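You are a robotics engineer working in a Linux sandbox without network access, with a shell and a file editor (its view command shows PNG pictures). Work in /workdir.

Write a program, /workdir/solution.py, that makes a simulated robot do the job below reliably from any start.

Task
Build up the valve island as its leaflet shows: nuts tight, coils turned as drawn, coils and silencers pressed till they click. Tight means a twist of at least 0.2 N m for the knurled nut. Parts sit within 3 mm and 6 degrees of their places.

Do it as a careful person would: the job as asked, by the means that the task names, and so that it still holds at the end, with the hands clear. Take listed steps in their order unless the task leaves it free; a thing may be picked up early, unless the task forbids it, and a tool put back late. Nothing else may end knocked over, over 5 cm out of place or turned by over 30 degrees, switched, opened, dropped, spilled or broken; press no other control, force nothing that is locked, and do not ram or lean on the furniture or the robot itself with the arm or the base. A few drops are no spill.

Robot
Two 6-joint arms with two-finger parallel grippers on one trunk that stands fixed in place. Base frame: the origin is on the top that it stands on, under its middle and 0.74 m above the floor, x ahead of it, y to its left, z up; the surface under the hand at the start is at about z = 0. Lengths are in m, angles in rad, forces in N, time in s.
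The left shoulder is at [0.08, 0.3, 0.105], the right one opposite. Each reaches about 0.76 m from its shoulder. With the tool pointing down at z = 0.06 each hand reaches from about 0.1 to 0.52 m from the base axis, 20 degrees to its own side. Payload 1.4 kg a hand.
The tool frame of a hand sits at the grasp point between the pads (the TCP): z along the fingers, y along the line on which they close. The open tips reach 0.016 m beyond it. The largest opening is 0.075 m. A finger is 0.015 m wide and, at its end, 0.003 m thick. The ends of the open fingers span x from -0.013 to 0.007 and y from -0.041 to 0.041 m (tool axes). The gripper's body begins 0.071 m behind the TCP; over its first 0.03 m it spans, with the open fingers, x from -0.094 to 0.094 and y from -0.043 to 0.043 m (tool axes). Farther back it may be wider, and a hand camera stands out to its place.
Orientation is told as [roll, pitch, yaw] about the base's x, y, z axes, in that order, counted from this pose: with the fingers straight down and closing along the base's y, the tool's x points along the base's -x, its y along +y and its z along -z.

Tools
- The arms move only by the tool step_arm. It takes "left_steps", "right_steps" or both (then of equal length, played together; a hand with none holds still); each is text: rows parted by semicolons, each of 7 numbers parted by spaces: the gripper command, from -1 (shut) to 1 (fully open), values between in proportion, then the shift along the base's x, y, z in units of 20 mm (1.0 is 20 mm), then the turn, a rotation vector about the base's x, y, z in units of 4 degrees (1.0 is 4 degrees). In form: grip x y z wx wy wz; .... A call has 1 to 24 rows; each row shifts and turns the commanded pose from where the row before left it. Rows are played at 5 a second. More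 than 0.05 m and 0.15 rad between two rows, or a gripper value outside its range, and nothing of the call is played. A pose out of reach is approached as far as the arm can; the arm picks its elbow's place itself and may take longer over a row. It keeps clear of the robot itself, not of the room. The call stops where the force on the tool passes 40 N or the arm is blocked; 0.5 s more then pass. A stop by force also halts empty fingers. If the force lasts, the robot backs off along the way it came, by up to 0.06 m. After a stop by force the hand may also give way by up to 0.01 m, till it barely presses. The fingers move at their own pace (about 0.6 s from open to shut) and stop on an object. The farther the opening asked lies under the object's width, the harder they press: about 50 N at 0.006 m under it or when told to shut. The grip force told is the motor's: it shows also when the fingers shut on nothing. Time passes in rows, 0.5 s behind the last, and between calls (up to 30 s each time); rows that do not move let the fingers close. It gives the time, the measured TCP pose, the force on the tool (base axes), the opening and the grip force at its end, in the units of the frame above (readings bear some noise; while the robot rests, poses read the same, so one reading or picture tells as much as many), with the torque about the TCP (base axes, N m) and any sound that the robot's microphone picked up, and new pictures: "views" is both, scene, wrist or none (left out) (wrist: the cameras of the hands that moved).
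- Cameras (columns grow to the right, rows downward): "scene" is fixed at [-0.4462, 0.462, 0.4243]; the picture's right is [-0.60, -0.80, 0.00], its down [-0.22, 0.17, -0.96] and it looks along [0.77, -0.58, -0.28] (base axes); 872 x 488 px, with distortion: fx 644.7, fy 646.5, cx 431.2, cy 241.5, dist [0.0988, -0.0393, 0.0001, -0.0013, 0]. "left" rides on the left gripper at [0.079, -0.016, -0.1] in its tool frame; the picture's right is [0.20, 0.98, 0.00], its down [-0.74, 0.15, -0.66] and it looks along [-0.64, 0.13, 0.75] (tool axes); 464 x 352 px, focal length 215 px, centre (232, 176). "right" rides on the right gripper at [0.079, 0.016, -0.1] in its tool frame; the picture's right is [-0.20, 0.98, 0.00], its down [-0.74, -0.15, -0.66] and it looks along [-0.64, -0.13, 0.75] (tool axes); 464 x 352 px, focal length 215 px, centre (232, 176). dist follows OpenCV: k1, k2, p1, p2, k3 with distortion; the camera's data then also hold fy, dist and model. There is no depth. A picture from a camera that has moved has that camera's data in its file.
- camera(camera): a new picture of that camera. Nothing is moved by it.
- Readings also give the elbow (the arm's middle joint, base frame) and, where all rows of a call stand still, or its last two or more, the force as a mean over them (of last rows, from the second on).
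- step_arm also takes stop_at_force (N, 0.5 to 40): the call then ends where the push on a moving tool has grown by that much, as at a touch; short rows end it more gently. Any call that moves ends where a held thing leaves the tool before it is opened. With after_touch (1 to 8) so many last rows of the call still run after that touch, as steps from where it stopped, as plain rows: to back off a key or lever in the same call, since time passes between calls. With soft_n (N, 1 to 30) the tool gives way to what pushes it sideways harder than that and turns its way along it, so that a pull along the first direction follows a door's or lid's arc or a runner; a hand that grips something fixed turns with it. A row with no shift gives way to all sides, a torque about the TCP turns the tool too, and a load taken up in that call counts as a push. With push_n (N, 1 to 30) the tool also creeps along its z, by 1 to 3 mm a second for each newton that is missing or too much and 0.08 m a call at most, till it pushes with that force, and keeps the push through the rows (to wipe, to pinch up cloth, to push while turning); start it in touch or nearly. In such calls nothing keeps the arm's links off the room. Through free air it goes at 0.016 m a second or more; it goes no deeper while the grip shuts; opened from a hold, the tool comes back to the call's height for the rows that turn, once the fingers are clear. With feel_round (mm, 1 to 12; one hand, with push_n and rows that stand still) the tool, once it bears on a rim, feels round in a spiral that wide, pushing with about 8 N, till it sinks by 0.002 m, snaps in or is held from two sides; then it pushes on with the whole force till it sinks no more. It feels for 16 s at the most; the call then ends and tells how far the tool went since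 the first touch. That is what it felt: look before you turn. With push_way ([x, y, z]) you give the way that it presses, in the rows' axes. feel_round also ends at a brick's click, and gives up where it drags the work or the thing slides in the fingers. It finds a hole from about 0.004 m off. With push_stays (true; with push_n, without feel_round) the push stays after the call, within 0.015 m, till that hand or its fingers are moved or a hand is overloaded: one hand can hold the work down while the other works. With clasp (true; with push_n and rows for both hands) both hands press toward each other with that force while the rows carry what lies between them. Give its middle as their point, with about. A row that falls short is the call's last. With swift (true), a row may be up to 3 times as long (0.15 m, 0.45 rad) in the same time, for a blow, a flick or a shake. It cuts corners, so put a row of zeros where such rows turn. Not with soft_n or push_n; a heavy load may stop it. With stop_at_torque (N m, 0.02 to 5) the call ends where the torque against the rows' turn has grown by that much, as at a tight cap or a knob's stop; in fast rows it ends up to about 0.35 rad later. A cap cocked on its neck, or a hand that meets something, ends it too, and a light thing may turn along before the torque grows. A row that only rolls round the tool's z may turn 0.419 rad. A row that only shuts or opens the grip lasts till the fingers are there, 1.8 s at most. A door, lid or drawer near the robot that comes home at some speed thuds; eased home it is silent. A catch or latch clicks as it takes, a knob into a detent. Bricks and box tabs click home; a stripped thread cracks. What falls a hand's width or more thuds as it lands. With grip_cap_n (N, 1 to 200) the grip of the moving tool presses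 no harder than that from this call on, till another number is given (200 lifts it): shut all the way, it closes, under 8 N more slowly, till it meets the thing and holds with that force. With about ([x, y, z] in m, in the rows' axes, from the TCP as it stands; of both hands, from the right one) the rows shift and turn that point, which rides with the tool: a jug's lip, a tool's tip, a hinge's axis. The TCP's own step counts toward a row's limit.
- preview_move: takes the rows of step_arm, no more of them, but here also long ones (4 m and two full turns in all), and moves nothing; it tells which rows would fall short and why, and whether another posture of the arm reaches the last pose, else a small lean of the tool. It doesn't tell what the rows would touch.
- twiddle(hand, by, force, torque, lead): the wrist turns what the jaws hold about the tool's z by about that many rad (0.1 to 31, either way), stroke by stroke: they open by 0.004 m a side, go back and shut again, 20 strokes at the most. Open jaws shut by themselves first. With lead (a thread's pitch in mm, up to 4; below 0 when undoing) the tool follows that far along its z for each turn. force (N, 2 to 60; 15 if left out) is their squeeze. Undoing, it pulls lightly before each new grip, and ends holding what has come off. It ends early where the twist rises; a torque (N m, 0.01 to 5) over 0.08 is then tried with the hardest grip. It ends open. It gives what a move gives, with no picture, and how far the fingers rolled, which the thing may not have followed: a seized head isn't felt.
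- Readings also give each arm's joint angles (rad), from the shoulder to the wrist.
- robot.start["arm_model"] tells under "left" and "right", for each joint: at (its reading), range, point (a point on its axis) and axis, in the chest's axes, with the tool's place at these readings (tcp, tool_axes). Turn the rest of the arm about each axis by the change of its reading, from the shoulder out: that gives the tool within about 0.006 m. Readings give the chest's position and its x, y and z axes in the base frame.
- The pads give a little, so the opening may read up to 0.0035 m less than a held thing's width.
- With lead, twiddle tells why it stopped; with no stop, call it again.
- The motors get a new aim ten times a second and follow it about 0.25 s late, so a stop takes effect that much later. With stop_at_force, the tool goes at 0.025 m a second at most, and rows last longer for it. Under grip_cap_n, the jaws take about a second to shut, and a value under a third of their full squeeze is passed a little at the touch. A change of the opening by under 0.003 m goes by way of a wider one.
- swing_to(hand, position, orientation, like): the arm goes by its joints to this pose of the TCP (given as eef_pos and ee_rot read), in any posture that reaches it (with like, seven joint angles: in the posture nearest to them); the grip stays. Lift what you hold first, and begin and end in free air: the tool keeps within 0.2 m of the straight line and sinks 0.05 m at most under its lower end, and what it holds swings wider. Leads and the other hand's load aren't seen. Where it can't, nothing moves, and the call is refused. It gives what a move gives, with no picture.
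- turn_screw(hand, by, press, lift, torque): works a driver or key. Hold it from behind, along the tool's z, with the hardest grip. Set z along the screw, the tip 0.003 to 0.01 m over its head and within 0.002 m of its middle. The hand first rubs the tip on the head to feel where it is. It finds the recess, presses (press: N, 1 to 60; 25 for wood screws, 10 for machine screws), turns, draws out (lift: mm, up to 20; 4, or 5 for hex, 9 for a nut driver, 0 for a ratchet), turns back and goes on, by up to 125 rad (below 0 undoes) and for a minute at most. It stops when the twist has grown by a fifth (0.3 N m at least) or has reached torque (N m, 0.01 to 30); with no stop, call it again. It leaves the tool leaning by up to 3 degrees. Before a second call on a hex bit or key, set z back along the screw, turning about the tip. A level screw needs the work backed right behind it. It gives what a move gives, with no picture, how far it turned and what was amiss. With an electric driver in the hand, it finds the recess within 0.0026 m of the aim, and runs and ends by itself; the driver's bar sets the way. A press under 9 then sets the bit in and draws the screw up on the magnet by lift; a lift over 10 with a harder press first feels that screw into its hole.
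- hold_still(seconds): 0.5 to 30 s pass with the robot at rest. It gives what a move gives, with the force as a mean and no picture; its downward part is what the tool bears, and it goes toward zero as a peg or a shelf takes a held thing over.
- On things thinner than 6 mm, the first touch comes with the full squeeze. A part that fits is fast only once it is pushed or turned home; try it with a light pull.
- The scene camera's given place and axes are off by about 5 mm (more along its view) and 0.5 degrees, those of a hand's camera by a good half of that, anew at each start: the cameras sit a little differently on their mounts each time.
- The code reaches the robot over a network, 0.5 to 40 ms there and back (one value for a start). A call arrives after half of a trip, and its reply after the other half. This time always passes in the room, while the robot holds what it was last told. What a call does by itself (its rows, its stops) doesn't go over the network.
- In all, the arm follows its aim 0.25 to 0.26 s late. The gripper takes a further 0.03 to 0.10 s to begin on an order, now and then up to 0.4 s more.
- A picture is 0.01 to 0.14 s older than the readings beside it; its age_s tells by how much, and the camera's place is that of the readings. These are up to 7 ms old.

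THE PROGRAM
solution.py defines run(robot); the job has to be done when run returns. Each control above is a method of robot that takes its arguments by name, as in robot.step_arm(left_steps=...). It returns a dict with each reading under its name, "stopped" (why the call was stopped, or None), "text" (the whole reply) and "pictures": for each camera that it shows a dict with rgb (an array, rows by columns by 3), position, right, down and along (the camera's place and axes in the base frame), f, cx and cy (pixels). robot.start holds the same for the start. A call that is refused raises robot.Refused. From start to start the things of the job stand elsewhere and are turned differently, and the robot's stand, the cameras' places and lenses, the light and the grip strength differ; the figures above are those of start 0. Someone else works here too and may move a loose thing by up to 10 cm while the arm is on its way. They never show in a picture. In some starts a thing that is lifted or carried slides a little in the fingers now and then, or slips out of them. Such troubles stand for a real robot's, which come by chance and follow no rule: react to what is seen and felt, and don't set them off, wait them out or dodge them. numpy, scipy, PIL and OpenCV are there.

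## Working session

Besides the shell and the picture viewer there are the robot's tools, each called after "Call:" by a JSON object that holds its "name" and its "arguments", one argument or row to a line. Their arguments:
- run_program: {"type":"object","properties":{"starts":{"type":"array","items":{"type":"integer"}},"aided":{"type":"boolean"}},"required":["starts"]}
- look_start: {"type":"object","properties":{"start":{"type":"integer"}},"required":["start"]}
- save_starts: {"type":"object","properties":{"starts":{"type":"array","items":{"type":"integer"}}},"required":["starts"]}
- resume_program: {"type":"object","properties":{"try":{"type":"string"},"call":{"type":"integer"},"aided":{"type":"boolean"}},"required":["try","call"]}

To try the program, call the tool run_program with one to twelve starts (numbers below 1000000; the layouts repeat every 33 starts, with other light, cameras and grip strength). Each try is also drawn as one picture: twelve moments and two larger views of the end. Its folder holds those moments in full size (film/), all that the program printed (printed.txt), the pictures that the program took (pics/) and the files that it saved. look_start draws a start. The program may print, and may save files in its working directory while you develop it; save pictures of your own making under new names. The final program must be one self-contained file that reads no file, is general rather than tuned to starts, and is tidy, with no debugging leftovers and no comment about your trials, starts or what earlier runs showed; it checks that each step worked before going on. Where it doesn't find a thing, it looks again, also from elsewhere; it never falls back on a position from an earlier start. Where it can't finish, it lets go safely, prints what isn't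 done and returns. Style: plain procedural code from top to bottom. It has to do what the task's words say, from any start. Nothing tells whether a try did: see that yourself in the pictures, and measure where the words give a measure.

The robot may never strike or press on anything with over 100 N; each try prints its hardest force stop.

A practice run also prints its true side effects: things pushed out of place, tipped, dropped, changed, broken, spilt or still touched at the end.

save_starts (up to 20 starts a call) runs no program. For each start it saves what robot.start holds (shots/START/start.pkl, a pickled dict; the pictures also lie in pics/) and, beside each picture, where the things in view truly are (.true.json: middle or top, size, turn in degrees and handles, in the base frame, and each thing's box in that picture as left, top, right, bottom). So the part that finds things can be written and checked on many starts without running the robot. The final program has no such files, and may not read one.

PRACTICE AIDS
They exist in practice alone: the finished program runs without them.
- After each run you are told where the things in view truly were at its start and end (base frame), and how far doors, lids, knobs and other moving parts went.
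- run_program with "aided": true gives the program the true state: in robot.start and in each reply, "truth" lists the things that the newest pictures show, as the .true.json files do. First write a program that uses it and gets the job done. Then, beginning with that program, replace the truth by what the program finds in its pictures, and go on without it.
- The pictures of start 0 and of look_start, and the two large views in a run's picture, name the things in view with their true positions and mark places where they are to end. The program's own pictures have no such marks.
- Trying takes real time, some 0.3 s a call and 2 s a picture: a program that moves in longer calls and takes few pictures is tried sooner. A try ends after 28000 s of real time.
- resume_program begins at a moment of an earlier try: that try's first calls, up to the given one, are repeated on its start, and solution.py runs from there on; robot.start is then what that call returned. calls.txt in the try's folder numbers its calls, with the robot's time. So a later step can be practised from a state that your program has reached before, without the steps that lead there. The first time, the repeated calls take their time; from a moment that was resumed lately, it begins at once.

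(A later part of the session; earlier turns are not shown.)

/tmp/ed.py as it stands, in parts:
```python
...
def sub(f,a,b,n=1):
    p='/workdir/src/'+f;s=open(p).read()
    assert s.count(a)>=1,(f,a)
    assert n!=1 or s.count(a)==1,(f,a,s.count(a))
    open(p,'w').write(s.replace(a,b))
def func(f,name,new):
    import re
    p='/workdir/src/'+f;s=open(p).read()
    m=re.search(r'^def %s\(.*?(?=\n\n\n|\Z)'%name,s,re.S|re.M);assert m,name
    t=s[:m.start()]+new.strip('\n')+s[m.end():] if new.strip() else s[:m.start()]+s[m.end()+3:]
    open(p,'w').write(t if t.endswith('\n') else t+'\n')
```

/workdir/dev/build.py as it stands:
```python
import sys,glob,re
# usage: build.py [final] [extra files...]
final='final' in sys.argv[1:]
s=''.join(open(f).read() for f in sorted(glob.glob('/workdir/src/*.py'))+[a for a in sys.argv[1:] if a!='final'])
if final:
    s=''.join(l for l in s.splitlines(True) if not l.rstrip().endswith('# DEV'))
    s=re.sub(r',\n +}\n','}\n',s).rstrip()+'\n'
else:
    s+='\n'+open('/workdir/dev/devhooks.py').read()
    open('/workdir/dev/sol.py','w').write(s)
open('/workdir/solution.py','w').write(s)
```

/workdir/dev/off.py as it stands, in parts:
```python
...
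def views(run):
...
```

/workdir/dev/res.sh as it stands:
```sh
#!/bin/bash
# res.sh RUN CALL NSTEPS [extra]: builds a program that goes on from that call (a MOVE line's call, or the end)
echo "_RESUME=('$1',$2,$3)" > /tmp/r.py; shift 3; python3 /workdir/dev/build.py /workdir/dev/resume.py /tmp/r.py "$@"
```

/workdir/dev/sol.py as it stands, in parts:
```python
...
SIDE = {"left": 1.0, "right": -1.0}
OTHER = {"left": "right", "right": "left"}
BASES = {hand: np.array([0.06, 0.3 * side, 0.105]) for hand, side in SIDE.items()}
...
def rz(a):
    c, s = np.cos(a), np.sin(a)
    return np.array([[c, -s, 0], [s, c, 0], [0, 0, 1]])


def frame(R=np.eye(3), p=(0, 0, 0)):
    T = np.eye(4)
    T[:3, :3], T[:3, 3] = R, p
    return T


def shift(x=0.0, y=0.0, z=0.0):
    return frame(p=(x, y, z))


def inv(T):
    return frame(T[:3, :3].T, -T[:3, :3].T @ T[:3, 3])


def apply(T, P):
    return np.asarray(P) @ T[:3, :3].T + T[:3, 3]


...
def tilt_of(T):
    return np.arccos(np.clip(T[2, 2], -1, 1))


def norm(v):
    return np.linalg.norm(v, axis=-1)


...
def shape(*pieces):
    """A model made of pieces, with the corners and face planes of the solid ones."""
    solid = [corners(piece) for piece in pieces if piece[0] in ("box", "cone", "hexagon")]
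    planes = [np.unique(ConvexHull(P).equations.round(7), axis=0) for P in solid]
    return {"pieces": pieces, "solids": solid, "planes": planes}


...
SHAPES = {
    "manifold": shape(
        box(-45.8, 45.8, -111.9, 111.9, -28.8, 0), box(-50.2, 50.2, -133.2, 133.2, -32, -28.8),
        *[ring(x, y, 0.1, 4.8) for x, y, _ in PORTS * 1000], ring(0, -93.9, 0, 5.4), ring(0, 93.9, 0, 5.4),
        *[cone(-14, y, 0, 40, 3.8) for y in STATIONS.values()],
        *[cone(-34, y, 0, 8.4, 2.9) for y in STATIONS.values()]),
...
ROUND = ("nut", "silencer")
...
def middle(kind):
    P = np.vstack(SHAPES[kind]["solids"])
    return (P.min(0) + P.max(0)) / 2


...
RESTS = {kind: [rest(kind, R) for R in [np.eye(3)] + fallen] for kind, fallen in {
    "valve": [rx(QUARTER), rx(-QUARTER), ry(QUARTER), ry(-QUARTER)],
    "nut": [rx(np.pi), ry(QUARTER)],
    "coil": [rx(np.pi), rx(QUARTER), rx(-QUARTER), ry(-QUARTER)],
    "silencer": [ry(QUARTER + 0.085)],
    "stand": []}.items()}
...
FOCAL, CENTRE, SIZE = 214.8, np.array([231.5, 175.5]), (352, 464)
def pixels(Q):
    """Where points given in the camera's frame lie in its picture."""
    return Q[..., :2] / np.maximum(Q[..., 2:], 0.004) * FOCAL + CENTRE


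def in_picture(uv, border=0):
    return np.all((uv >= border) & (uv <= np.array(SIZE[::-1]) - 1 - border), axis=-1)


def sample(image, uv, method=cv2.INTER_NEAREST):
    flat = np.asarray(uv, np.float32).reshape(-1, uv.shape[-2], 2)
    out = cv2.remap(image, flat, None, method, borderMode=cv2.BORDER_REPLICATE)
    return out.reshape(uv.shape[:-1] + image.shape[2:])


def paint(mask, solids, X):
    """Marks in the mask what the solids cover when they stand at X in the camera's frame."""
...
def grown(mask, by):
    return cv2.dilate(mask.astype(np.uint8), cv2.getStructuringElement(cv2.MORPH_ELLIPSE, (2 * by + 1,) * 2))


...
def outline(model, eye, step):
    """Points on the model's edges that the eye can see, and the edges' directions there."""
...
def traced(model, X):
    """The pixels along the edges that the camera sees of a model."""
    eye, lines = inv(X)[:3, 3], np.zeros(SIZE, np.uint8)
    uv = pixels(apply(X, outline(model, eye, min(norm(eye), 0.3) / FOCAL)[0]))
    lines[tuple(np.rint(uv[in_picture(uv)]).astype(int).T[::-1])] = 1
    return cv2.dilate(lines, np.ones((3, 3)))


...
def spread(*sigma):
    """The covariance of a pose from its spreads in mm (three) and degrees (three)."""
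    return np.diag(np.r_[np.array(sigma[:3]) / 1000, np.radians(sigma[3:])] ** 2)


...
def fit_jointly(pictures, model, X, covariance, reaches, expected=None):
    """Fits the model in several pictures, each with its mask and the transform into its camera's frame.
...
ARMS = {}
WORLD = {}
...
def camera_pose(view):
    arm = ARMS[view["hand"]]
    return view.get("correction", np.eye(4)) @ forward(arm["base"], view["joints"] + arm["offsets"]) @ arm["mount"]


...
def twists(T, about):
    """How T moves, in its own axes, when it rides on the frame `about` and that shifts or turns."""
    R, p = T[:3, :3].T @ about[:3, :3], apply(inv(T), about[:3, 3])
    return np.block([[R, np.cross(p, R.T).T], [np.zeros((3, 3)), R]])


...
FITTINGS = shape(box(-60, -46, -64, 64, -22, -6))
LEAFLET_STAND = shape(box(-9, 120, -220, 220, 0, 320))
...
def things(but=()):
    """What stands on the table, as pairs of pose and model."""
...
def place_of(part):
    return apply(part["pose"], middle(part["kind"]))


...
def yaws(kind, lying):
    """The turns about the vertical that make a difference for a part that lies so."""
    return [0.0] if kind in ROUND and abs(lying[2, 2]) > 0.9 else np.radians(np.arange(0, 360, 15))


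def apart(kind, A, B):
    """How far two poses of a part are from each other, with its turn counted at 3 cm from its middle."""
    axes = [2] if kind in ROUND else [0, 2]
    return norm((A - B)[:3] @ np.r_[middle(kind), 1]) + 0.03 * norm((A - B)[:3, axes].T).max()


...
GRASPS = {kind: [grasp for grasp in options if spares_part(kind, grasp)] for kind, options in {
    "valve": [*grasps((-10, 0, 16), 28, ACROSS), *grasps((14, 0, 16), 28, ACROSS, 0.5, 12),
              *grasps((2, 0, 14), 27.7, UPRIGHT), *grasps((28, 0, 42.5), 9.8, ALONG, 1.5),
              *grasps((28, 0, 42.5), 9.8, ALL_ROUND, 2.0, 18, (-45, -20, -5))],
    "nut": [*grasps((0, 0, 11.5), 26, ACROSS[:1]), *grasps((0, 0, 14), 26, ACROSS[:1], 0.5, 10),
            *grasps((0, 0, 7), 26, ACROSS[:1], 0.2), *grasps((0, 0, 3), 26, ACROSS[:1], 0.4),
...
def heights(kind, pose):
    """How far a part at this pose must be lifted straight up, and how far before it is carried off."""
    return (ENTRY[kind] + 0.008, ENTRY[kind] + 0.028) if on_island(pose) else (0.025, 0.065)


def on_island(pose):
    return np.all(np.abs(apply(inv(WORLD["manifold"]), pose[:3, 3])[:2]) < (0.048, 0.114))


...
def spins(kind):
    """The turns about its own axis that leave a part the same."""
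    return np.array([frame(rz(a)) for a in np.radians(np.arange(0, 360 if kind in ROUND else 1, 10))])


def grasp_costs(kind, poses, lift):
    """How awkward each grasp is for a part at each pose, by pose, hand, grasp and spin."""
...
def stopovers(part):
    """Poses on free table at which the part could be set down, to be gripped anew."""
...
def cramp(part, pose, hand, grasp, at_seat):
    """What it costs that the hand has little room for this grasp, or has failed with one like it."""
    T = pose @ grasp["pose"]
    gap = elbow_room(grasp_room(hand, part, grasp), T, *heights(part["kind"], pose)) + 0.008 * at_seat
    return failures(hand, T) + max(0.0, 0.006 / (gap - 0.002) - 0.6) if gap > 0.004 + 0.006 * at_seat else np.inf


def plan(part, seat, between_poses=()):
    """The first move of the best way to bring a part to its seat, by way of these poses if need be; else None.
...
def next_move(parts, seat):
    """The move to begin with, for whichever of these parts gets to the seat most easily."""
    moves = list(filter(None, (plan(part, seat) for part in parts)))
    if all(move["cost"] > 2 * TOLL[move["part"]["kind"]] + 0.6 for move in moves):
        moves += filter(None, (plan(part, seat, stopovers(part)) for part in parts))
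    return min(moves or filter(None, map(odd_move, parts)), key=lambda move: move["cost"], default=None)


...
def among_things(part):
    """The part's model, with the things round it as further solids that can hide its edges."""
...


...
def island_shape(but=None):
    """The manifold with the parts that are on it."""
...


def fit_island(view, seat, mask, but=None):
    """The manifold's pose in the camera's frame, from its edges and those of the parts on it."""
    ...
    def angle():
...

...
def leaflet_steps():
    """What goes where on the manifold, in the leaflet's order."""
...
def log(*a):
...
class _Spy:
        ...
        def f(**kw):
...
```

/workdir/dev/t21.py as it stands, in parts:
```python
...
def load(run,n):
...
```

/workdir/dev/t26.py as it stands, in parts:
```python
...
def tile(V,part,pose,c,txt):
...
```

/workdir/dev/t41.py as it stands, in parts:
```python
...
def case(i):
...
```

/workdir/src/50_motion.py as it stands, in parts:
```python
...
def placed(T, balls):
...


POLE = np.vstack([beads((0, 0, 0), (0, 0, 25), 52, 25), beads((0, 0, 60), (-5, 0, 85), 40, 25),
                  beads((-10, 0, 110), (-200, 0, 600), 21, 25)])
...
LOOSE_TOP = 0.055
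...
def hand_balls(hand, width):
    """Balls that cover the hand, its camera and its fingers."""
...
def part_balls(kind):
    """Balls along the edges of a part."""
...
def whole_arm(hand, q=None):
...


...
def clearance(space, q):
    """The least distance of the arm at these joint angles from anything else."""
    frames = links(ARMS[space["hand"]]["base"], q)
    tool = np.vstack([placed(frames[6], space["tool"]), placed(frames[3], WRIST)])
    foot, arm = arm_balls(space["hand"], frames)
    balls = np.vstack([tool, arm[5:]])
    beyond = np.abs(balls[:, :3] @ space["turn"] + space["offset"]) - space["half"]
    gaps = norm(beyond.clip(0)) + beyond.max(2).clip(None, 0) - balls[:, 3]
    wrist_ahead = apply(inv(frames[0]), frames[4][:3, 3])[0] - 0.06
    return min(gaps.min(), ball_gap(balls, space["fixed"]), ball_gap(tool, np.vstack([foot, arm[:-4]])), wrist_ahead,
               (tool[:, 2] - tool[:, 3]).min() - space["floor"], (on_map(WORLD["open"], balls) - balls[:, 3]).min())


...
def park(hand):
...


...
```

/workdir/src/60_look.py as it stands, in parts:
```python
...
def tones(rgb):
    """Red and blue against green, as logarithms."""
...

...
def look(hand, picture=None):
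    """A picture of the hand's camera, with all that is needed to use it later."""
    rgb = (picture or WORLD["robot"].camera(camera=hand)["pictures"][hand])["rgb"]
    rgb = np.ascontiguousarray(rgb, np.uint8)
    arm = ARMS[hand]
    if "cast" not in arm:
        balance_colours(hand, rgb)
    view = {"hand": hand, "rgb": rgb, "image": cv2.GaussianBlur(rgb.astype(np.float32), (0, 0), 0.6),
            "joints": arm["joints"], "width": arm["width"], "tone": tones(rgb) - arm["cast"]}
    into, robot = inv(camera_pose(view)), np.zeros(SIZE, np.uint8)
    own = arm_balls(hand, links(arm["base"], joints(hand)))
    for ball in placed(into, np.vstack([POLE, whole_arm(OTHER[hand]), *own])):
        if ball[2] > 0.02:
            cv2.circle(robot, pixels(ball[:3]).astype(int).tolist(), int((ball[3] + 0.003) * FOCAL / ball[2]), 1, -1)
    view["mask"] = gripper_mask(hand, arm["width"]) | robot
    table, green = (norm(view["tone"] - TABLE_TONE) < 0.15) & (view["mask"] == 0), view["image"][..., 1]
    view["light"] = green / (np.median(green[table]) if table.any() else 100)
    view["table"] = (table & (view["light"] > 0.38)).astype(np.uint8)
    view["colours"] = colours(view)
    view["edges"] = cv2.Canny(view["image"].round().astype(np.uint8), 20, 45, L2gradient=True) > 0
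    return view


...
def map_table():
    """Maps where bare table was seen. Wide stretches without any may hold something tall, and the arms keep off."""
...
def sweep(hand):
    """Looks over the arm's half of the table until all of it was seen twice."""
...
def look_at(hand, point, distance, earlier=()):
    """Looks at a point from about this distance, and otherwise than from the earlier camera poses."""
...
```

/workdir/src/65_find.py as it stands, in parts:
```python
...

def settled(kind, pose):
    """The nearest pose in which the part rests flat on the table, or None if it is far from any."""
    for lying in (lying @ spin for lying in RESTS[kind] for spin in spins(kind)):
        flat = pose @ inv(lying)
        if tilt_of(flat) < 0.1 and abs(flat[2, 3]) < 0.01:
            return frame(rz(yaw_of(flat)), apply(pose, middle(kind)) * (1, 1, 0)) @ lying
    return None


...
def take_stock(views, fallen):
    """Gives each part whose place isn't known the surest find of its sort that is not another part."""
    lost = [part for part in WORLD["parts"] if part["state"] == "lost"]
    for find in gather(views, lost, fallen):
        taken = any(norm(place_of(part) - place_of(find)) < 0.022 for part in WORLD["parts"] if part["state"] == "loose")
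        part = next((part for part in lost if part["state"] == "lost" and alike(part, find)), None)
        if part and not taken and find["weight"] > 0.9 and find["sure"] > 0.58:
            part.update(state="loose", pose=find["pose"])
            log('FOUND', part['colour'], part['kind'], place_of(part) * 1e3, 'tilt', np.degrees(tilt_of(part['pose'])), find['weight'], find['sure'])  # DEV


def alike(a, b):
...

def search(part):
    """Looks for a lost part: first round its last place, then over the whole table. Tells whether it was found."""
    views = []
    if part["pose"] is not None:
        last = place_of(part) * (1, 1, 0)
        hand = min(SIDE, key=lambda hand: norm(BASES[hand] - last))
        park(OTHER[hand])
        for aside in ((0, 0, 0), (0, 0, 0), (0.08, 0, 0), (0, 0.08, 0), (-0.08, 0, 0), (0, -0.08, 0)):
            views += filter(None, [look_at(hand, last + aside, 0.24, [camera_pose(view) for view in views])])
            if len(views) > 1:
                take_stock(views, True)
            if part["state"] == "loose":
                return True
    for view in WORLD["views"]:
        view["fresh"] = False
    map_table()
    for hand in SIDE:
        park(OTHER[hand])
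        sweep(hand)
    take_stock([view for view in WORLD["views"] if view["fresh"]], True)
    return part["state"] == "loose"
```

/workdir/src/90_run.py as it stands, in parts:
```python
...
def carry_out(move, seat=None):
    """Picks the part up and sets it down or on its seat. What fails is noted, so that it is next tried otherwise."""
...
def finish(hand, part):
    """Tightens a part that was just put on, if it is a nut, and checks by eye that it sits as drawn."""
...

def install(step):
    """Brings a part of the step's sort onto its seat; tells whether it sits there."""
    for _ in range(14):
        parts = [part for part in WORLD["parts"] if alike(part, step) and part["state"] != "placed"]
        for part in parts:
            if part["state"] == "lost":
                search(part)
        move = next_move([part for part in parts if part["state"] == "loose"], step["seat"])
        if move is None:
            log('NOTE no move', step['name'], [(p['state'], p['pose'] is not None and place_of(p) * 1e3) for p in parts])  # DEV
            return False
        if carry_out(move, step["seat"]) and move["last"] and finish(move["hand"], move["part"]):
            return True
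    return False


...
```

```bash
cd /workdir; cp src/67_hunt.py dev/old_hunt.py; cat > src/67_hunt.py <<'EOF'
# ---------------------------------------------------------------- finding a part that lies anyhow on or against something

def known_scene(camera, colour):
    """For each pixel: how far off the known things are, and whether they may show this colour."""
    rays = np.dstack([(np.dstack(np.indices(SIZE)[::-1]) - CENTRE) / FOCAL, np.ones(SIZE)])
    depth, coloured = np.ones(SIZE, np.float32), np.zeros(SIZE, bool)
    for T, model in things():
        X = inv(camera) @ T
        own = next((part["colour"] for part in WORLD["parts"] if part["pose"] is T), "grey")
        own = colour if model is FITTINGS or model is LEAFLET_STAND else own
        for P, E in zip(model["solids"], model["planes"]):
            at, E = np.nonzero(paint(np.zeros(SIZE, np.uint8), [P], X)), E @ inv(X)
            slope = rays[at] @ E[:, :3].T
            distance = (-E[:, 3] * (slope < 0) / np.minimum(slope, -1e-6)).max(1)
            coloured[at] = np.where(distance < depth[at], own == colour, coloured[at])
            depth[at] = np.minimum(depth[at], distance)
            own = "grey" if model is SHAPES["valve"] else own
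    return depth, coloured


def nearness(found, width):
    return np.exp(-(cv2.distanceTransform((~found).astype(np.uint8), cv2.DIST_L2, 5) / width) ** 2)


def clues(view, colour):
    """How much each pixel speaks for a strange part of this colour: at all, and for its edge in eight directions."""
    camera = camera_pose(view)
    depth, coloured = known_scene(camera, colour)
    edges, like = view["edges"] & (view["mask"] == 0), grown(view["colours"][colour], 2) > 0
    known = traced(island_shape(), inv(camera) @ WORLD["manifold"])
    for part in WORLD["parts"]:
        known |= traced(SHAPES[part["kind"]], inv(camera) @ part["pose"]) if part["state"] == "loose" else 0
    strange = edges & (grown(known, 1) == 0)
    anywhere = np.where(like, 0.8 * (grown(coloured, 3) == 0) - 0.3, -1.0) + nearness(strange, 2.5)
    slopes = cv2.Sobel(view["image"], -1, 1, 0) + 1j * cv2.Sobel(view["image"], -1, 0, 1)
    directions = np.angle(-(slopes ** 2).sum(2))
    alongs = [np.cos(directions - k * np.pi / 4) > 0.7 for k in range(8)]
    along = [0.4 * nearness(edges & on, 2) + 0.6 * nearness(strange & on, 2) - 0.25 - 0.3 * ~like for on in alongs]
    return {"into": inv(camera), "depth": depth, "along": np.float32(along) * (view["mask"] == 0),
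            "anywhere": cv2.GaussianBlur(np.float32(anywhere) * (view["mask"] == 0), (0, 0), 4)}


def likely_places(all_clues, centre, count):
    """The places round a point for which the clues of all views speak most."""
    P = np.mgrid[-0.15:0.15:0.004, -0.15:0.15:0.004, 0.008:0.11:0.004].T + centre * (1, 1, 0)
    votes = np.zeros(P.shape[:-1])
    for clue in all_clues:
        Q = apply(clue["into"], P)
        uv = pixels(Q)
        votes += sample(clue["anywhere"], uv) * (Q[..., 2] < sample(clue["depth"], uv) + 0.003) * in_picture(uv)
    for _ in range(count):
        place = P.reshape(-1, 3)[votes.argmax()]
        votes[norm(P - place) < 0.02] = -np.inf
        yield place


def likely_poses(kind, all_clues, place, count):
    """Slides the part's outline, turned every way, over the edges round a place. Gives the poses that match best."""
    turns = [rz(yaw) @ lying[:3, :3] for lying in RESTS[kind] for yaw in yaws(kind, lying)]
    turns += list(Rotation.random(150 if kind in ROUND else 800, WORLD["chance"]).as_matrix())
    poses = [frame(R, place - R @ middle(kind)) for R in turns]
    steps = np.mgrid[-9:10, -9:10, -9:10].reshape(3, -1).T * 0.002
    steps = steps[norm(steps) < 0.019]
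    match, points = np.zeros((len(poses), len(steps))), np.full(len(poses), 60)
    for clue in all_clues:
        Q = apply(clue["into"], place)
        if not in_picture(pixels(Q)):
            continue
        along = np.pad(clue["along"] * (clue["depth"] > Q[2] - 0.015), ((0, 0), (24, 24), (24, 24)))
        windows = np.lib.stride_tricks.sliding_window_view(along, (49, 49), (1, 2))
        du, dv = np.rint(pixels(apply(clue["into"], place + steps)) - pixels(Q) + 24).clip(0, 48).astype(int).T
        for k, X in enumerate(clue["into"] @ poses):
            P, D = outline(SHAPES[kind], inv(X)[:3, 3], 0.003)
            uv = pixels(apply(X, P))
            seen = in_picture(uv)
            way = np.rint(np.angle((pixels(apply(X, P + 0.001 * D)) - uv) @ (1, 1j)) * 8 / np.pi) % 8
            u, v, way = np.rint(np.c_[uv, way][seen]).astype(int).T
            match[k] += windows[way, v, u].sum(0)[dv, du]
            points[k] += len(P)
    return [shift(*steps[match[k].argmax()]) @ poses[k] for k in np.argsort(-match.max(1) / points)[:count]]


def hunt(part, views, centre):
    """The fit of a part that lies anyhow round this point which agrees best with all views."""
    kind, all_clues = part["kind"], [clues(view, part["colour"]) for view in views]
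    pictures = [(view["image"], view["mask"], inv(camera_pose(view))) for view in views]

    def judge(pose):
        lever = twists(pose, shift(*apply(pose, middle(kind))))
        for reaches in ((4, 3), (3, 2, 2)):
            found = fit_jointly(pictures, among_things(dict(part, pose=pose)), pose,
                                lever @ spread(4, 4, 4, 15, 15, 15) @ lever.T, reaches)
            pose = found["pose"]
        return dict(found, merit=found["count"] / (found["points"] + 40))

    poses = [WORLD["manifold"] @ step["seat"] @ shift(z=z) for step in leaflet_steps() if step["kind"] == kind
             for z in (0.002, 0.007)]
    for place in likely_places(all_clues, centre, 12):
        poses += likely_poses(kind, all_clues, place, 12)
    fits, about = sorted(map(judge, poses), key=lambda f: -f["merit"]), shift(*middle(kind))
    fits += [judge(found["pose"] @ about @ frame(R) @ inv(about)) for found in fits[:2]
             for R in Rotation.create_group("O").as_matrix()]
    return sorted(fits, key=lambda f: -f["merit"])


EOF
python3 dev/build.py; cat > dev/t42.py <<'EOF'
from t41 import *
ids=list(G)[int(sys.argv[1])::2] if sys.argv[1] in '01' and len(sys.argv)==2 else list(map(int,sys.argv[2:]))
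for i in ids:
    V,part,true=case(i);kind=part['kind'];c=place_of(part);tp=apply(true,middle(kind));t0=time.time()
    F=hunt(part,V,c);f=F[0]
    ok=[g for g in F if apart(kind,g['pose'],true)<.008];no=[g for g in F if apart(kind,g['pose'],true)>.015]
    far=[g for g in no if norm(apply(g['pose'],middle(kind))-tp)>.02]
    d=lambda g:'%.2f (%.2f %d)'%(g['merit'],g['score'],g['count'])
    print(i,kind,'OK ' if ok and ok[0] is f else 'BAD','true',ok and d(ok[0]),'other',d(no[0]),'far',d(far[0]),'t%.0f'%(time.time()-t0),flush=True)
    cv2.imwrite('/tmp/h%02d.png'%i,tile(V,part,f['pose'],apply(f['pose'],middle(kind)),str(i)))
EOF
cd dev; (OMP_NUM_THREADS=1 timeout 570 python3 t42.py 0 > /tmp/a0.txt 2>&1 &); OMP_NUM_THREADS=1 timeout 570 python3 t42.py 1 > /tmp/a1.txt 2>&1; sleep 5; sort -n /tmp/a0.txt /tmp/a1.txt | head -50
```

```text
0 nut BAD true 0.56 (0.67 136) other 0.60 (0.68 199) far 0.60 (0.68 199) t10
1 nut OK  true 0.62 (0.70 221) other 0.61 (0.71 174) far 0.57 (0.88 66) t9
2 nut OK  true 0.72 (0.81 271) other 0.64 (0.79 138) far 0.64 (0.79 138) t10
6 silencer OK  true 0.66 (0.74 258) other 0.48 (0.63 79) far 0.48 (0.63 79) t11
8 nut OK  true 0.73 (0.83 238) other 0.56 (0.68 123) far 0.56 (0.68 123) t11
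9 nut BAD true 0.76 (0.87 245) other 0.78 (0.90 241) far 0.78 (0.90 241) t11
10 coil OK  true 0.75 (0.80 433) other 0.68 (0.73 383) far 0.59 (0.68 178) t42
12 coil OK  true 0.75 (0.84 266) other 0.74 (0.83 254) far 0.53 (0.59 191) t44
15 nut OK  true 0.66 (0.75 206) other 0.64 (0.75 162) far 0.50 (0.58 160) t9
16 nut BAD true [] other 0.61 (0.71 168) far 0.61 (0.71 168) t10
17 nut BAD true 0.63 (0.73 182) other 0.65 (0.76 170) far 0.65 (0.76 170) t10
22 nut OK  true 0.73 (0.89 164) other 0.50 (0.72 67) far 0.50 (0.72 67) t8
24 coil BAD true [] other 0.63 (0.71 216) far 0.53 (0.62 150) t38
25 coil OK  true 0.80 (0.87 451) other 0.71 (0.76 402) far 0.70 (0.85 167) t45
26 silencer OK  true 0.69 (0.80 202) other 0.60 (0.74 123) far 0.60 (0.74 123) t13
27 silencer OK  true 0.65 (0.73 229) other 0.50 (0.57 172) far 0.50 (0.69 73) t14
28 nut OK  true 0.73 (0.81 302) other 0.58 (0.67 163) far 0.58 (0.67 163) t12
32 coil BAD true 0.64 (0.69 368) other 0.85 (0.98 257) far 0.85 (0.98 257) t42
33 nut BAD true 0.57 (0.62 288) other 0.59 (0.66 211) far 0.50 (0.68 77) t13
34 nut OK  true 0.61 (0.71 171) other 0.53 (0.64 120) far 0.52 (0.60 167) t13
35 nut OK  true 0.75 (0.83 295) other 0.49 (0.60 104) far 0.49 (0.60 104) t12
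37 coil OK  true 0.73 (0.79 380) other 0.63 (0.68 353) far 0.48 (0.55 147) t53
39 silencer OK  true 0.63 (0.71 216) other 0.53 (0.84 57) far 0.53 (0.84 57) t13
```

```bash
cd /workdir/dev; python3 -c "
import cv2,numpy as np
ims=[cv2.imread('/tmp/h%02d.png'%i) for i in (0,9,16,17,24,32,33,12)]
cv2.imwrite('/tmp/m.png',np.vstack([np.hstack(ims[k:k+2]) for k in range(0,8,2)]))"
```

```text
(no output)
```

View /tmp/m.png

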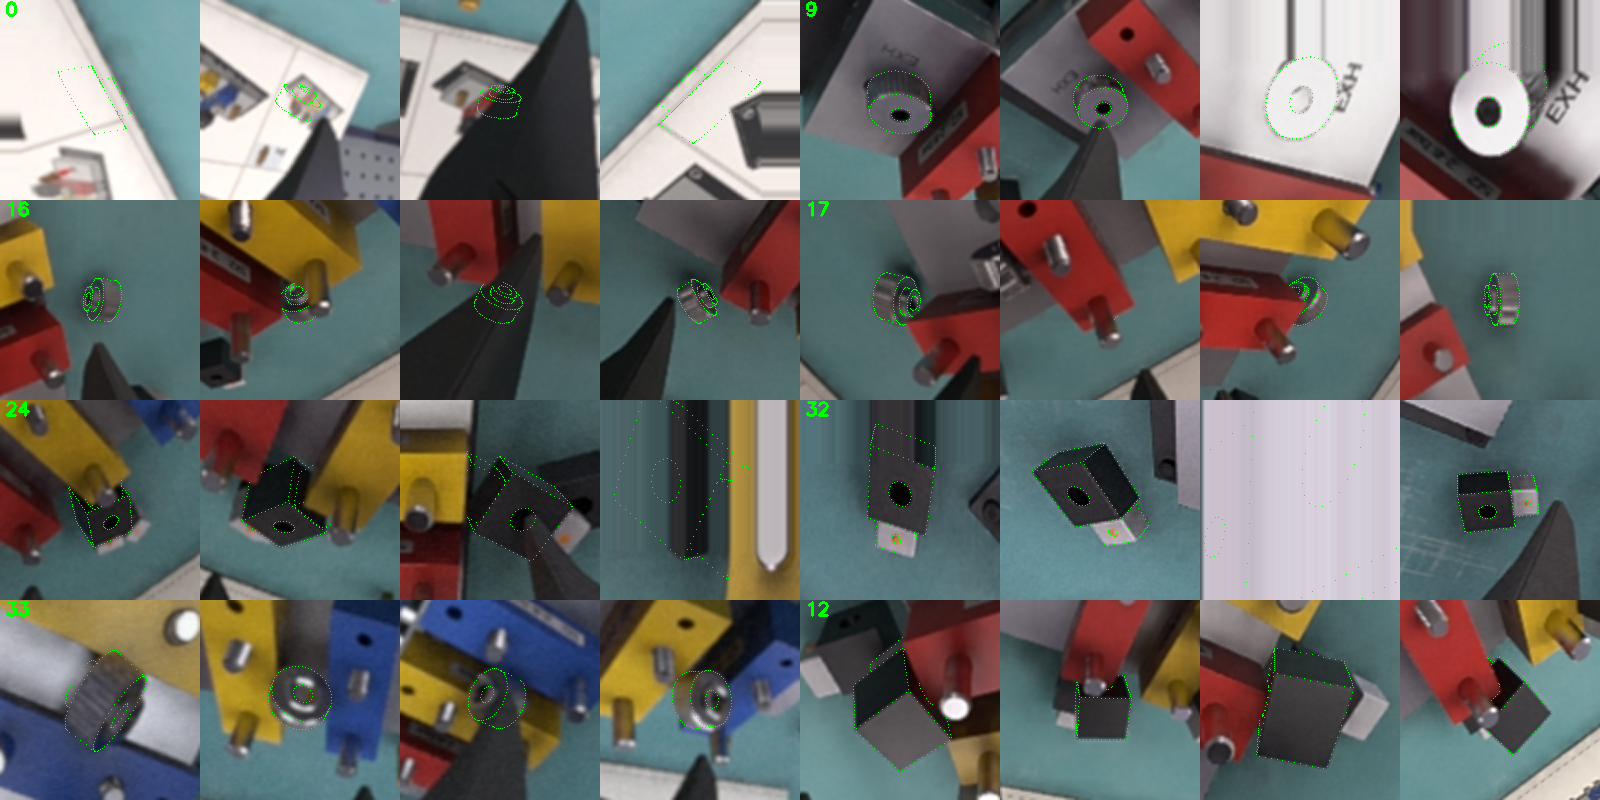

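```bash
cd /workdir; cat > /tmp/e.py <<'EOF'
from ed import *
func('50_motion.py','room','''def boxes_round(but):
    """The boxes round the solids of all things but these, as box_gaps() takes them."""
    boxes = [(inv(T), P.min(0), P.max(0)) for T, model in things(but) for P in model["solids"]]
    into, low, high = (np.array(column) for column in zip(*boxes))
    return into[:, :3, :3].transpose(0, 2, 1), (into[:, :3, 3] - (low + high) / 2)[:, None], (high - low)[:, None] / 2


def box_gaps(boxes, P):
    """How far each point is from the nearest box; below zero inside one."""
    turn, offset, half = boxes
    beyond = np.abs(P @ turn + offset) - half
    return (norm(beyond.clip(0)) + beyond.max(2).clip(None, 0)).min(0)


def room(hand, width=None, but=(), floor=LOOSE_TOP, other=None):
    """Gathers what clearance() needs: the moving balls and all that they must keep off."""
    arm, held = ARMS[hand], ARMS[hand]["held"]
    tool = hand_balls(hand, max(arm["width"], arm["grip"]) if width is None else width)
    if held:
        tool = np.vstack([tool, placed(held["in_hand"], part_balls(held["kind"]))])
    return {"hand": hand, "tool": tool, "opening": width, "floor": floor, "boxes": boxes_round(but),
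            "fixed": np.vstack([POLE + (0, 0, 0, 0.004), whole_arm(OTHER[hand], other) + (0, 0, 0, 0.022)])}''')
sub('50_motion.py','''    beyond = np.abs(balls[:, :3] @ space["turn"] + space["offset"]) - space["half"]
    gaps = norm(beyond.clip(0)) + beyond.max(2).clip(None, 0) - balls[:, 3]
''','''    gaps = box_gaps(space["boxes"], balls[:, :3]) - balls[:, 3]
''')
func('67_hunt.py','hunt','''def best_fit(part, views, centre, reach):
    """The pose of a part within this reach of a point that agrees best with all views, and how well it does."""
    kind, all_clues, boxes = part["kind"], [clues(view, part["colour"]) for view in views], boxes_round([part])
    pictures = [(view["image"], view["mask"], inv(camera_pose(view))) for view in views]
    about, balls = shift(*middle(kind)), part_balls(kind)[:, :3]

    def judge(pose):
        lever = twists(pose, pose @ about)
        for reaches in ((4, 3), (3, 2, 2)):
            found = fit_jointly(pictures, among_things(dict(part, pose=pose)), pose,
                                lever @ spread(4, 4, 4, 15, 15, 15) @ lever.T, reaches)
            pose = found["pose"]
        sunk = apply(shift(z=-0.01) @ pose, balls)
        borne = -0.016 < sunk[:, 2].min() < 0 or box_gaps(boxes, sunk).min() < 0
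        return pose, found["count"] / (found["points"] + 40) * (borne and not taken(apply(pose, middle(kind))))

    poses = [WORLD["manifold"] @ step["seat"] @ shift(z=z) for step in leaflet_steps() if step["kind"] == kind
             for z in (0.002, 0.007)]
    for place in itertools.islice(likely_places(all_clues, centre, reach), 14):
        poses += likely_poses(kind, all_clues, place, 12)
    fits = sorted(map(judge, poses), key=lambda found: -found[1])
    fits += [judge(pose @ about @ frame(R) @ inv(about)) for pose, _ in fits[:2]
             for R in Rotation.create_group("O").as_matrix()]
    return max(fits, key=lambda found: found[1])


def hunt(hand, part, views, centre):
    """Seeks a part that lies anyhow round a point, and makes sure of the best guess from close by."""
    for reach, distance, least in ((0.15, 0.22, 0.45), (0.015, 0.16, 0.55)):
        for _ in range(3):
            views += filter(None, [look_at(hand, centre, distance, [camera_pose(view) for view in views])])
        for view in views:
            seen = fit_island(view, inv(WORLD["manifold"]) @ shift(*centre), view["mask"])
            view["correction"] = WORLD["manifold"] @ inv(camera_pose(view) @ seen) @ view["correction"]
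        pose, merit = best_fit(part, views, centre, reach) if views else (None, 0.0)
        log('  hunt', part['kind'], merit, pose is not None and (apply(pose, middle(part['kind'])) * 1e3, np.degrees(tilt_of(pose))), len(views))  # DEV
        if merit < least:
            return
        centre = apply(pose, middle(part["kind"]))
    part.update(state="loose", pose=pose)
    log('FOUND by hunt', part['kind'], centre * 1e3, 'tilt', np.degrees(tilt_of(pose)), merit)  # DEV''')
func('67_hunt.py','likely_places','''def likely_places(all_clues, centre, reach):
    """The places within this reach of a point for which the clues of all views speak, the likeliest first."""
    P = np.mgrid[-reach:reach:0.004, -reach:reach:0.004, 0.008:0.11:0.004].T + centre * (1, 1, 0)
    votes = np.where(np.abs(P[..., 2] - centre[2]) < reach, 0.0, -np.inf)
    for clue in all_clues:
        Q = apply(clue["into"], P)
        uv = pixels(Q)
        votes += sample(clue["anywhere"], uv) * (Q[..., 2] < sample(clue["depth"], uv) + 0.003) * in_picture(uv)
    while np.isfinite(votes.max()):
        place = P.reshape(-1, 3)[votes.argmax()]
        votes[norm(P - place) < 0.02] = -np.inf
        if not taken(place):
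            yield place''')
sub('65_find.py','''        taken = any(norm(place_of(part) - place_of(find)) < 0.022 for part in WORLD["parts"] if part["state"] == "loose")
''','')
sub('65_find.py','if part and not taken and','if part and not taken(place_of(find)) and')
sub('65_find.py','''def settled(''','''def taken(place):
    return any(norm(place_of(part) - place) < 0.018 for part in WORLD["parts"] if part["state"] in ("loose", "placed"))


def settled(''')
func('65_find.py','search','')
sub('60_look.py','''"tone": tones(rgb) - arm["cast"]}''','''"tone": tones(rgb) - arm["cast"], "correction": np.eye(4)}''')
s=open('/workdir/src/67_hunt.py').read().rstrip('\n')+'''


def search(part):
    """Looks for a lost part: round its last place, over the whole table, on the island. Tells whether it was found."""
    if part["pose"] is not None:
        last, views = place_of(part) * (1, 1, 0), []
        hand = nearer_hand(last)
        for aside in ((0, 0, 0), (0, 0, 0), (0.08, 0, 0), (0, 0.08, 0), (-0.08, 0, 0), (0, -0.08, 0)):
            views += filter(None, [look_at(hand, last + aside, 0.24, [camera_pose(view) for view in views])])
            if len(views) > 1:
                take_stock(views, True)
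            if part["state"] == "loose":
                return True
        hunt(hand, part, views, last + (0, 0, 0.04))
    if part["state"] == "lost":
        for view in WORLD["views"]:
            view["fresh"] = False
        map_table()
        for hand in SIDE:
            park(OTHER[hand])
            sweep(hand)
        take_stock([view for view in WORLD["views"] if view["fresh"]], True)
    if part["state"] == "lost":
        hunt(nearer_hand(WORLD["manifold"][:3, 3]), part, [], WORLD["manifold"][:3, 3])
    return part["state"] == "loose"


def nearer_hand(place):
    """Gives the hand that is nearer to a place, and parks the other."""
    hand = min(SIDE, key=lambda hand: norm(BASES[hand] - place))
    park(OTHER[hand])
    return hand


'''
open('/workdir/src/67_hunt.py','w').write(s)
s=open('/workdir/src/65_find.py').read().rstrip('\n')+'\n\n\n';open('/workdir/src/65_find.py','w').write(s)
func('90_run.py','install','''def install(step):
    """Brings a part of the step's sort onto its seat; tells whether it sits there."""
    for _ in range(20):
        parts = [part for part in WORLD["parts"] if alike(part, step) and part["state"] != "placed"]
        loose = [part for part in parts if part["state"] == "loose" or search(part) or search(part)]
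        move = next_move([part for part in loose if on_island(part["pose"])] or loose, step["seat"])
        if move is None or len(loose) < len(parts):
            log('NOTE no move', step['name'], [(p['state'], p['pose'] is not None and place_of(p) * 1e3) for p in parts])  # DEV
            return False
        if carry_out(move, step["seat"]) and move["last"] and finish(move["hand"], move["part"]):
            return True
    return False''')
EOF
cd dev; PYTHONPATH=. python3 /tmp/e.py; cd ..; tail -5 src/65_find.py; dev/res.sh 022_start7 766 1
```

```text
def alike(a, b):
    return (a["kind"], a["colour"]) == (b["kind"], b["colour"])
```

Call:
{"name": "resume_program", "arguments": {
  "try": "022_start7",
  "call": 766,
  "aided": true
}}

```text
start 7: the program ran to its end; ended at 2234 s after 405 calls; force stops 0; side effects: none; picture: runs/026_start7/film.png
truly, at the start (base frame, m): blue valve middle [0.067, 0.464, 0.026], turned 38.0 degrees; yellow valve middle [0.284, 0.641, 0.026], turned 4.0 degrees; red valve middle [0.388, 0.285, 0.026], turned 19.0 degrees; knurled nut middle [0.39, 0.189, 0.008], turned 46.0 degrees; solenoid coil middle [0.377, -0.047, 0.013], turned -67.0 degrees; knurled nut middle [0.238, -0.142, 0.008], turned 114.0 degrees; solenoid coil middle [0.375, 0.064, 0.013], turned -73.0 degrees; knurled nut middle [0.183, -0.097, 0.008], turned -51.0 degrees; solenoid coil middle [0.08, 0.087, 0.013], turned 30.0 degrees; silencer middle [0.158, 0.366, 0.022], turned 108.0 degrees; silencer middle [0.292, 0.382, 0.022], turned 38.0 degrees; leaflet middle [0.552, 0.288, 0.133], turned -93.0 degrees; silencer stand middle [0.315, 0.455, 0.009], turned -90.0 degrees
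truly, at the end (base frame, m): blue valve middle [0.24, 0.28, 0.058], turned -90.0 degrees; yellow valve middle [0.24, 0.23, 0.058], turned -90.0 degrees; red valve middle [0.24, 0.18, 0.058], turned -90.0 degrees; knurled nut middle [0.226, 0.28, 0.068], turned 124.0 degrees; solenoid coil middle [0.276, 0.28, 0.073], turned -91.0 degrees; knurled nut middle [0.226, 0.18, 0.068], turned 24.0 degrees; solenoid coil middle [0.276, 0.23, 0.073], turned -90.0 degrees; knurled nut middle [0.226, 0.23, 0.068], turned 77.0 degrees; solenoid coil middle [0.276, 0.18, 0.073], turned -90.0 degrees; silencer middle [0.267, -0.127, 0.009], turned 152.0 degrees; silencer middle [0.24, 0.324, 0.043], turned -22.0 degrees; silencer stand middle [0.315, 0.455, 0.009], turned -90.0 degrees; leaflet middle [0.552, 0.288, 0.133], turned -93.0 degrees
left ['right silencer']
```

```bash
cd /workdir; grep -v "play \|  again" runs/026_start7/log.txt | cut -c1-190 | head -90
```

```text
[12]   odd options 20
[14] MOVE silencer left cost 2.579 last False from [100.86 209.73   8.85] to [238.18  21.44  10.81] w 0.027 lean -5.925
[25]   SLID
[25]   held [ 1.9  0.  -9.3  0.1  1.7  0.1] 0.5054 47
[27]    <step_arm> {'stopped': "stopped in row 4 (left hand): the force on the tool changed by as much as was asked; the commanded pose now lies on the row's line, as far along as the tool g
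[27]   down [ 3.2  0.2 27.7 -0.5 -0.2 -0.2] [-1.8  3.1  1.8]
[29]   PUT FAILED
[31]   held [0.1 0.  0.1 0.2 0.  0. ] 0.3333 31
[33]    <step_arm> {'stopped': "stopped in row 2 (left hand): the force on the tool changed by as much as was asked; the commanded pose now lies on the row's line, as far along as the tool g
[33]   down [ 2.1 -0.  26.   0.3  0.1 -0.2] [-1.5  0.8  3.3]
[53]   island [-0.1 -2.   0.7 -0.9  0.4 -0.2] 0.7614 549
[53]   island [ 0.2 -0.5 -0.3 -0.2  0.2  0.2] 0.8069 727
[53]   island [ 0.1 -1.1  0.4 -0.6  0.2 -0.3] 0.8084 928
[53]   island [-0.2 -2.3  0.6 -0.9  0.1 -0.3] 0.9115 237
[53]   island [0. 0. 0. 0. 0. 0.] 0 0
[53]   island [ 0.8 -2.6  0.7 -0.5 -0.3 -0.3] 0.8305 49
[53]   island [ 0.8 -1.6 -0.1 -1.  -0.1  0.1] 0.8664 532
[53]   island [-0.4 -1.1  0.3 -0.4  0.2  0.2] 0.745 672
[53]   island [ 0.1  0.9 -0.5 -0.2  0.2 -0.2] 0.8167 762
[53]   hunt silencer 0.6441 (array([148.36, 154.03,   8.63]), np.float64(93.89263421150629)) 9
[59]   island [-0.2 -0.1  0.5 -0.1  0.2 -0. ] 0.7336 526
[59]   island [ 0.  -0.1  0.  -0.   0.   0. ] 0.8104 731
[59]   island [-0.1 -0.   0.2 -0.1  0.  -0. ] 0.8023 921
[59]   island [-0.1 -0.1  0.1 -0.1  0.1  0. ] 0.9231 240
[59]   island [0. 0. 0. 0. 0. 0.] 0 0
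[59]   island [ 0.9 -3.3  0.8 -0.2 -0.2 -0.3] 0.7119 42
[59]   island [ 0.  -0.2 -0.2 -0.2 -0.   0. ] 0.8599 528
[59]   island [-0.1 -0.1  0.3 -0.   0.1  0. ] 0.7414 671
[59]   island [ 0.   0.1 -0.1 -0.1 -0.  -0. ] 0.8176 762
[59]   island [-0.9 -1.6  1.4 -0.5  0.4 -0.2] 0.7522 838
[59]   island [-0.2 -1.5  0.9 -0.5  0.2 -0.1] 0.8302 435
[59]   island [ 1.4 -0.9 -1.  -0.6 -0.   0.1] 0.8479 708
[59]   hunt silencer 0.6369 (array([148.75, 154.  ,   9.31]), np.float64(99.20402176719635)) 12
[59] FOUND by hunt silencer [148.75 154.     9.31] tilt 99.2 0.6369
[59]   odd options 207
[62] MOVE silencer right cost 1.736 last False from [148.75 154.     9.31] to [247.48 -52.32  13.04] w 0.06 lean -22.92
[74]   held [ 0.5  0.3  0.1 -0.4 -0.3  0.1] 0.7619 64
[77]   down [-0.9  0.  -1.5 -0.  -0.3 -0.1] [0.7 0.5 1.8]
[80]   odd options 684
[80] MOVE silencer right cost 1.445 last False from [260.   -70.     9.53] to [ 301.4  -297.42   13.04] w 0.036 lean -2.45
[93]   SLID
[93]   held [-1.5  0.2  2.7  0.7  4.9 -0.6] 0.7308 76
[96]   down [-0.5  0.1  0.7  0.2  0.3 -0. ] [ 0.9 -0.2  4.9]
[99]   odd options 479
[99] MOVE silencer right cost 1.526 last False from [ 279.95 -300.53    9.53] to [ 270.19 -166.88   13.04] w 0.036 lean -3.346
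[110]   SLID
[110]   held [ 2.2 -0.4  0.9 -0.9  8.3  0.2] 0.6744 58
[113]   down [-0.3 -0.6  2.1  0.1  0.2  0. ] [-0.9  0.9  4.2]
[116]   odd options 539
[116] MOVE silencer right cost 1.553 last False from [ 248.55 -165.71    9.53] to [ 311.79 -278.18   13.04] w 0.06 lean -3.633
[127]   held [ 0.6 -0.1  0.5 -0.3 -0.1  0. ] 0.7833 47
[130]   down [-0.4 -0.3 -1.2  0.1 -0.1 -0.2] [0.5 0.3 5.9]
[133]   odd options 578
[133] MOVE silencer right cost 1.369 last False from [ 300.   -260.      9.53] to [ 226.95 -117.95   13.04] w 0.036 lean -0.7019
[147]   held [ 0.6  0.1 -0.3  0.4  0.  -0.2] 0.7 70
[150]   down [ 0.4  0.2 -1.6  0.1 -0.1 -0.3] [0.  1.6 2.3]
[153]   odd options 635
[153] MOVE silencer right cost 1.485 last False from [ 229.73 -139.44    9.53] to [ 340.59 -245.69   13.04] w 0.033 lean 3.666
[164]   SLID
[164]   held [ 0.7  0.1  1.   0.4  6.  -0.2] 0.7692 80
[167]   down [-0.3  0.1 -0.9 -0.   0.1 -0. ] [1.2 1.  4.3]
[170]   odd options 594
[170] MOVE silencer right cost 1.499 last False from [ 348.89 -265.71    9.53] to [ 242.38 -267.38   13.04] w 0.063 lean 1.617
[181]   held [ 0.1  0.   0.1  0.1  0.1 -0. ] 0.8933 67
[184]   down [-1.3 -0.  -2.   0.  -0.  -0.2] [1.7 1.  7.1]
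[187]   odd options 538
[187] MOVE silencer right cost 1.563 last False from [ 260.   -280.      9.53] to [229.1  -70.34  13.04] w 0.06 lean 3.342
[202]   held [ 0.2  0.4 -0.5  0.3 -0.   0. ] 0.8767 64
[205]   down [-0.8  0.3  2.1  0.5  0.   0.2] [-1.8  0.3  4.3]
[208]   odd options 786
[208] MOVE silencer right cost 1.571 last False from [220.   -90.     9.53] to [ 281.95 -218.24   13.04] w 0.036 lean 2.24
[220]   SLID
[220]   held [ 4.7  0.2 -1.8 -0.2  4.6  0.1] 0.7065 65
[223]   down [-0.7 -0.2 -0.5 -0.1  0.1 -0.3] [0.4 0.8 4.7]
[226]   odd options 668
[226] MOVE silencer right cost 1.575 last False from [ 277.6  -197.01    9.53] to [ 320.31 -269.23   13.04] w 0.036 lean 5.541
[237]   held [ 0.5  0.1 -0.3  0.2  1.2 -0.1] 0.6538 68
[240]   down [-0.2  0.1 -3.6  0.3  0.1 -0. ] [1.5 0.3 3.7]
[243]   odd options 710
[243] MOVE silencer right cost 1.519 last False from [ 318.26 -247.66    9.53] to [ 238.56 -118.82   13.04] w 0.06 lean 0.02877
[256]   held [ 0.4  0.   0.  -0.2 -0.   0. ] 0.7229 60
[259]   down [-0.1  0.5  1.3  0.1 -0.2  0.3] [0.8 1.  4. ]
[262]   odd options 612
[262] MOVE silencer right cost 1.651 last False from [ 220.   -130.      9.53] to [ 268.13 -151.63   13.04] w 0.06 lean -14.4
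[274]    <step_arm> {'stopped': 'stopped in row 10 (right hand): the held thing left the tool; the commanded pose is now the measured one', 'heard': 'thud'}
[274]   SLIPPED [ 245.53 -143.34   88.44]
[275]   PUT FAILED
[288] FOUND yellow silencer [364.29 -76.05   8.91] tilt 94.87 1.355 0.7692
[288]   odd options 604
[288] MOVE silencer right cost 1.546 last False from [364.29 -76.05   8.91] to [247.47 -46.85  10.81] w 0.057 lean 7.798
```

```bash
cd /workdir; python3 dev/build.py; cat > dev/t43.py <<'EOF'
from t21 import *
np.set_printoptions(precision=4,suppress=True,linewidth=200)
st,L,A,W,S=pickle.load(open('/workdir/runs/026_start7/log.pkl','rb'))
A,W=pickle.loads(S[116]);ARMS.update(A);WORLD.update(W)
part=[p for p in WORLD['parts'] if p['kind']=='silencer' and p['state']=='loose'][0]
print(part['pose'],WORLD['failed'].__len__())
seat=leaflet_steps()[10]['seat'];pose=WORLD['manifold']@seat
c=grasp_costs('silencer',pose[None],heights('silencer',pose)[0])[0]
print('seat grasps',np.isfinite(c).sum());n=0
for h,g,s in np.argwhere(np.isfinite(c))[::7]:
    n+=np.isfinite(cramp(part,pose@spins('silencer')[s],list(SIDE)[h],GRASPS['silencer'][g],True))
print('free',n)
print('start grasps',np.isfinite(grasp_costs('silencer',part['pose'][None],.025)).sum())
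so=stopovers(part);print(len(so),sum(tilt_of(T)<.1 for T in so),np.ptp([T[:2,3] for T in so],axis=0))
t0=time.time();m=plan(part,seat,so);print(m and m['cost'],time.time()-t0)
G=GRASPS['silencer'];cs=grasp_costs('silencer',np.array(so),.025);up=np.array([tilt_of(T)<.1 for T in so])
a=np.isfinite(cs[up]).any(axis=(0,1,3));b=np.isfinite(cs[~up]).any(axis=(0,1,3));print(a.sum(),b.sum(),(a&b).sum())
EOF
cd dev; OMP_NUM_THREADS=1 timeout 300 python3 t43.py
```

```text
[[-0.1327  0.104  -0.9857  0.2702]
 [ 0.34    0.9389  0.0533 -0.1669]
 [ 0.931  -0.3281 -0.16    0.013 ]
 [ 0.      0.      0.      1.    ]] 3
seat grasps 1921
free 84
start grasps 33
400 200 [0.4909 0.9113]
16.373379 1.5608961582183838
48 28 0
```

```bash
cd /workdir/dev; cat >> t43.py <<'EOF'
_cc=sol.cheapest_chain;last=[0,None]
def cc(*a):
    r=_cc(*a);last[0]+=1;last[1]=r;return r
sol.cheapest_chain=cc
for n in (80,99,116,133,153,288):
    A,W=pickle.loads(S[n]);ARMS.update(A);WORLD.update(W)
    part=[p for p in WORLD['parts'] if p['kind']=='silencer' and p['state']=='loose'][0]
    print(n,{h:ARMS[h]['held'] is not None for h in SIDE})
    last[0]=0;t0=time.time();m=plan(part,seat,stopovers(part));print(m and m['cost'],time.time()-t0,last)
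EOF
OMP_NUM_THREADS=1 timeout 300 python3 t43.py | tail -12 | cut -c1-300
```

```text
80 {'left': True, 'right': False}
None 1.2698612213134766 [1, (np.float32(inf), [((0, np.int64(0)), (np.int64(1), np.int64(0)))])]
99 {'left': True, 'right': False}
None 1.180553913116455 [1, (np.float32(inf), [((0, np.int64(0)), (np.int64(1), np.int64(0)))])]
116 {'left': True, 'right': False}
None 1.206336259841919 [1, (np.float32(inf), [((0, np.int64(0)), (np.int64(1), np.int64(0)))])]
133 {'left': True, 'right': False}
None 0.9640703201293945 [1, (np.float32(inf), [((0, np.int64(0)), (np.int64(1), np.int64(0)))])]
153 {'left': True, 'right': False}
None 0.8557884693145752 [1, (np.float32(inf), [((0, np.int64(0)), (np.int64(1), np.int64(0)))])]
288 {'left': True, 'right': False}
None 0.7702317237854004 [1, (np.float32(inf), [((0, np.int64(0)), (np.int64(1), np.int64(0)))])]
```

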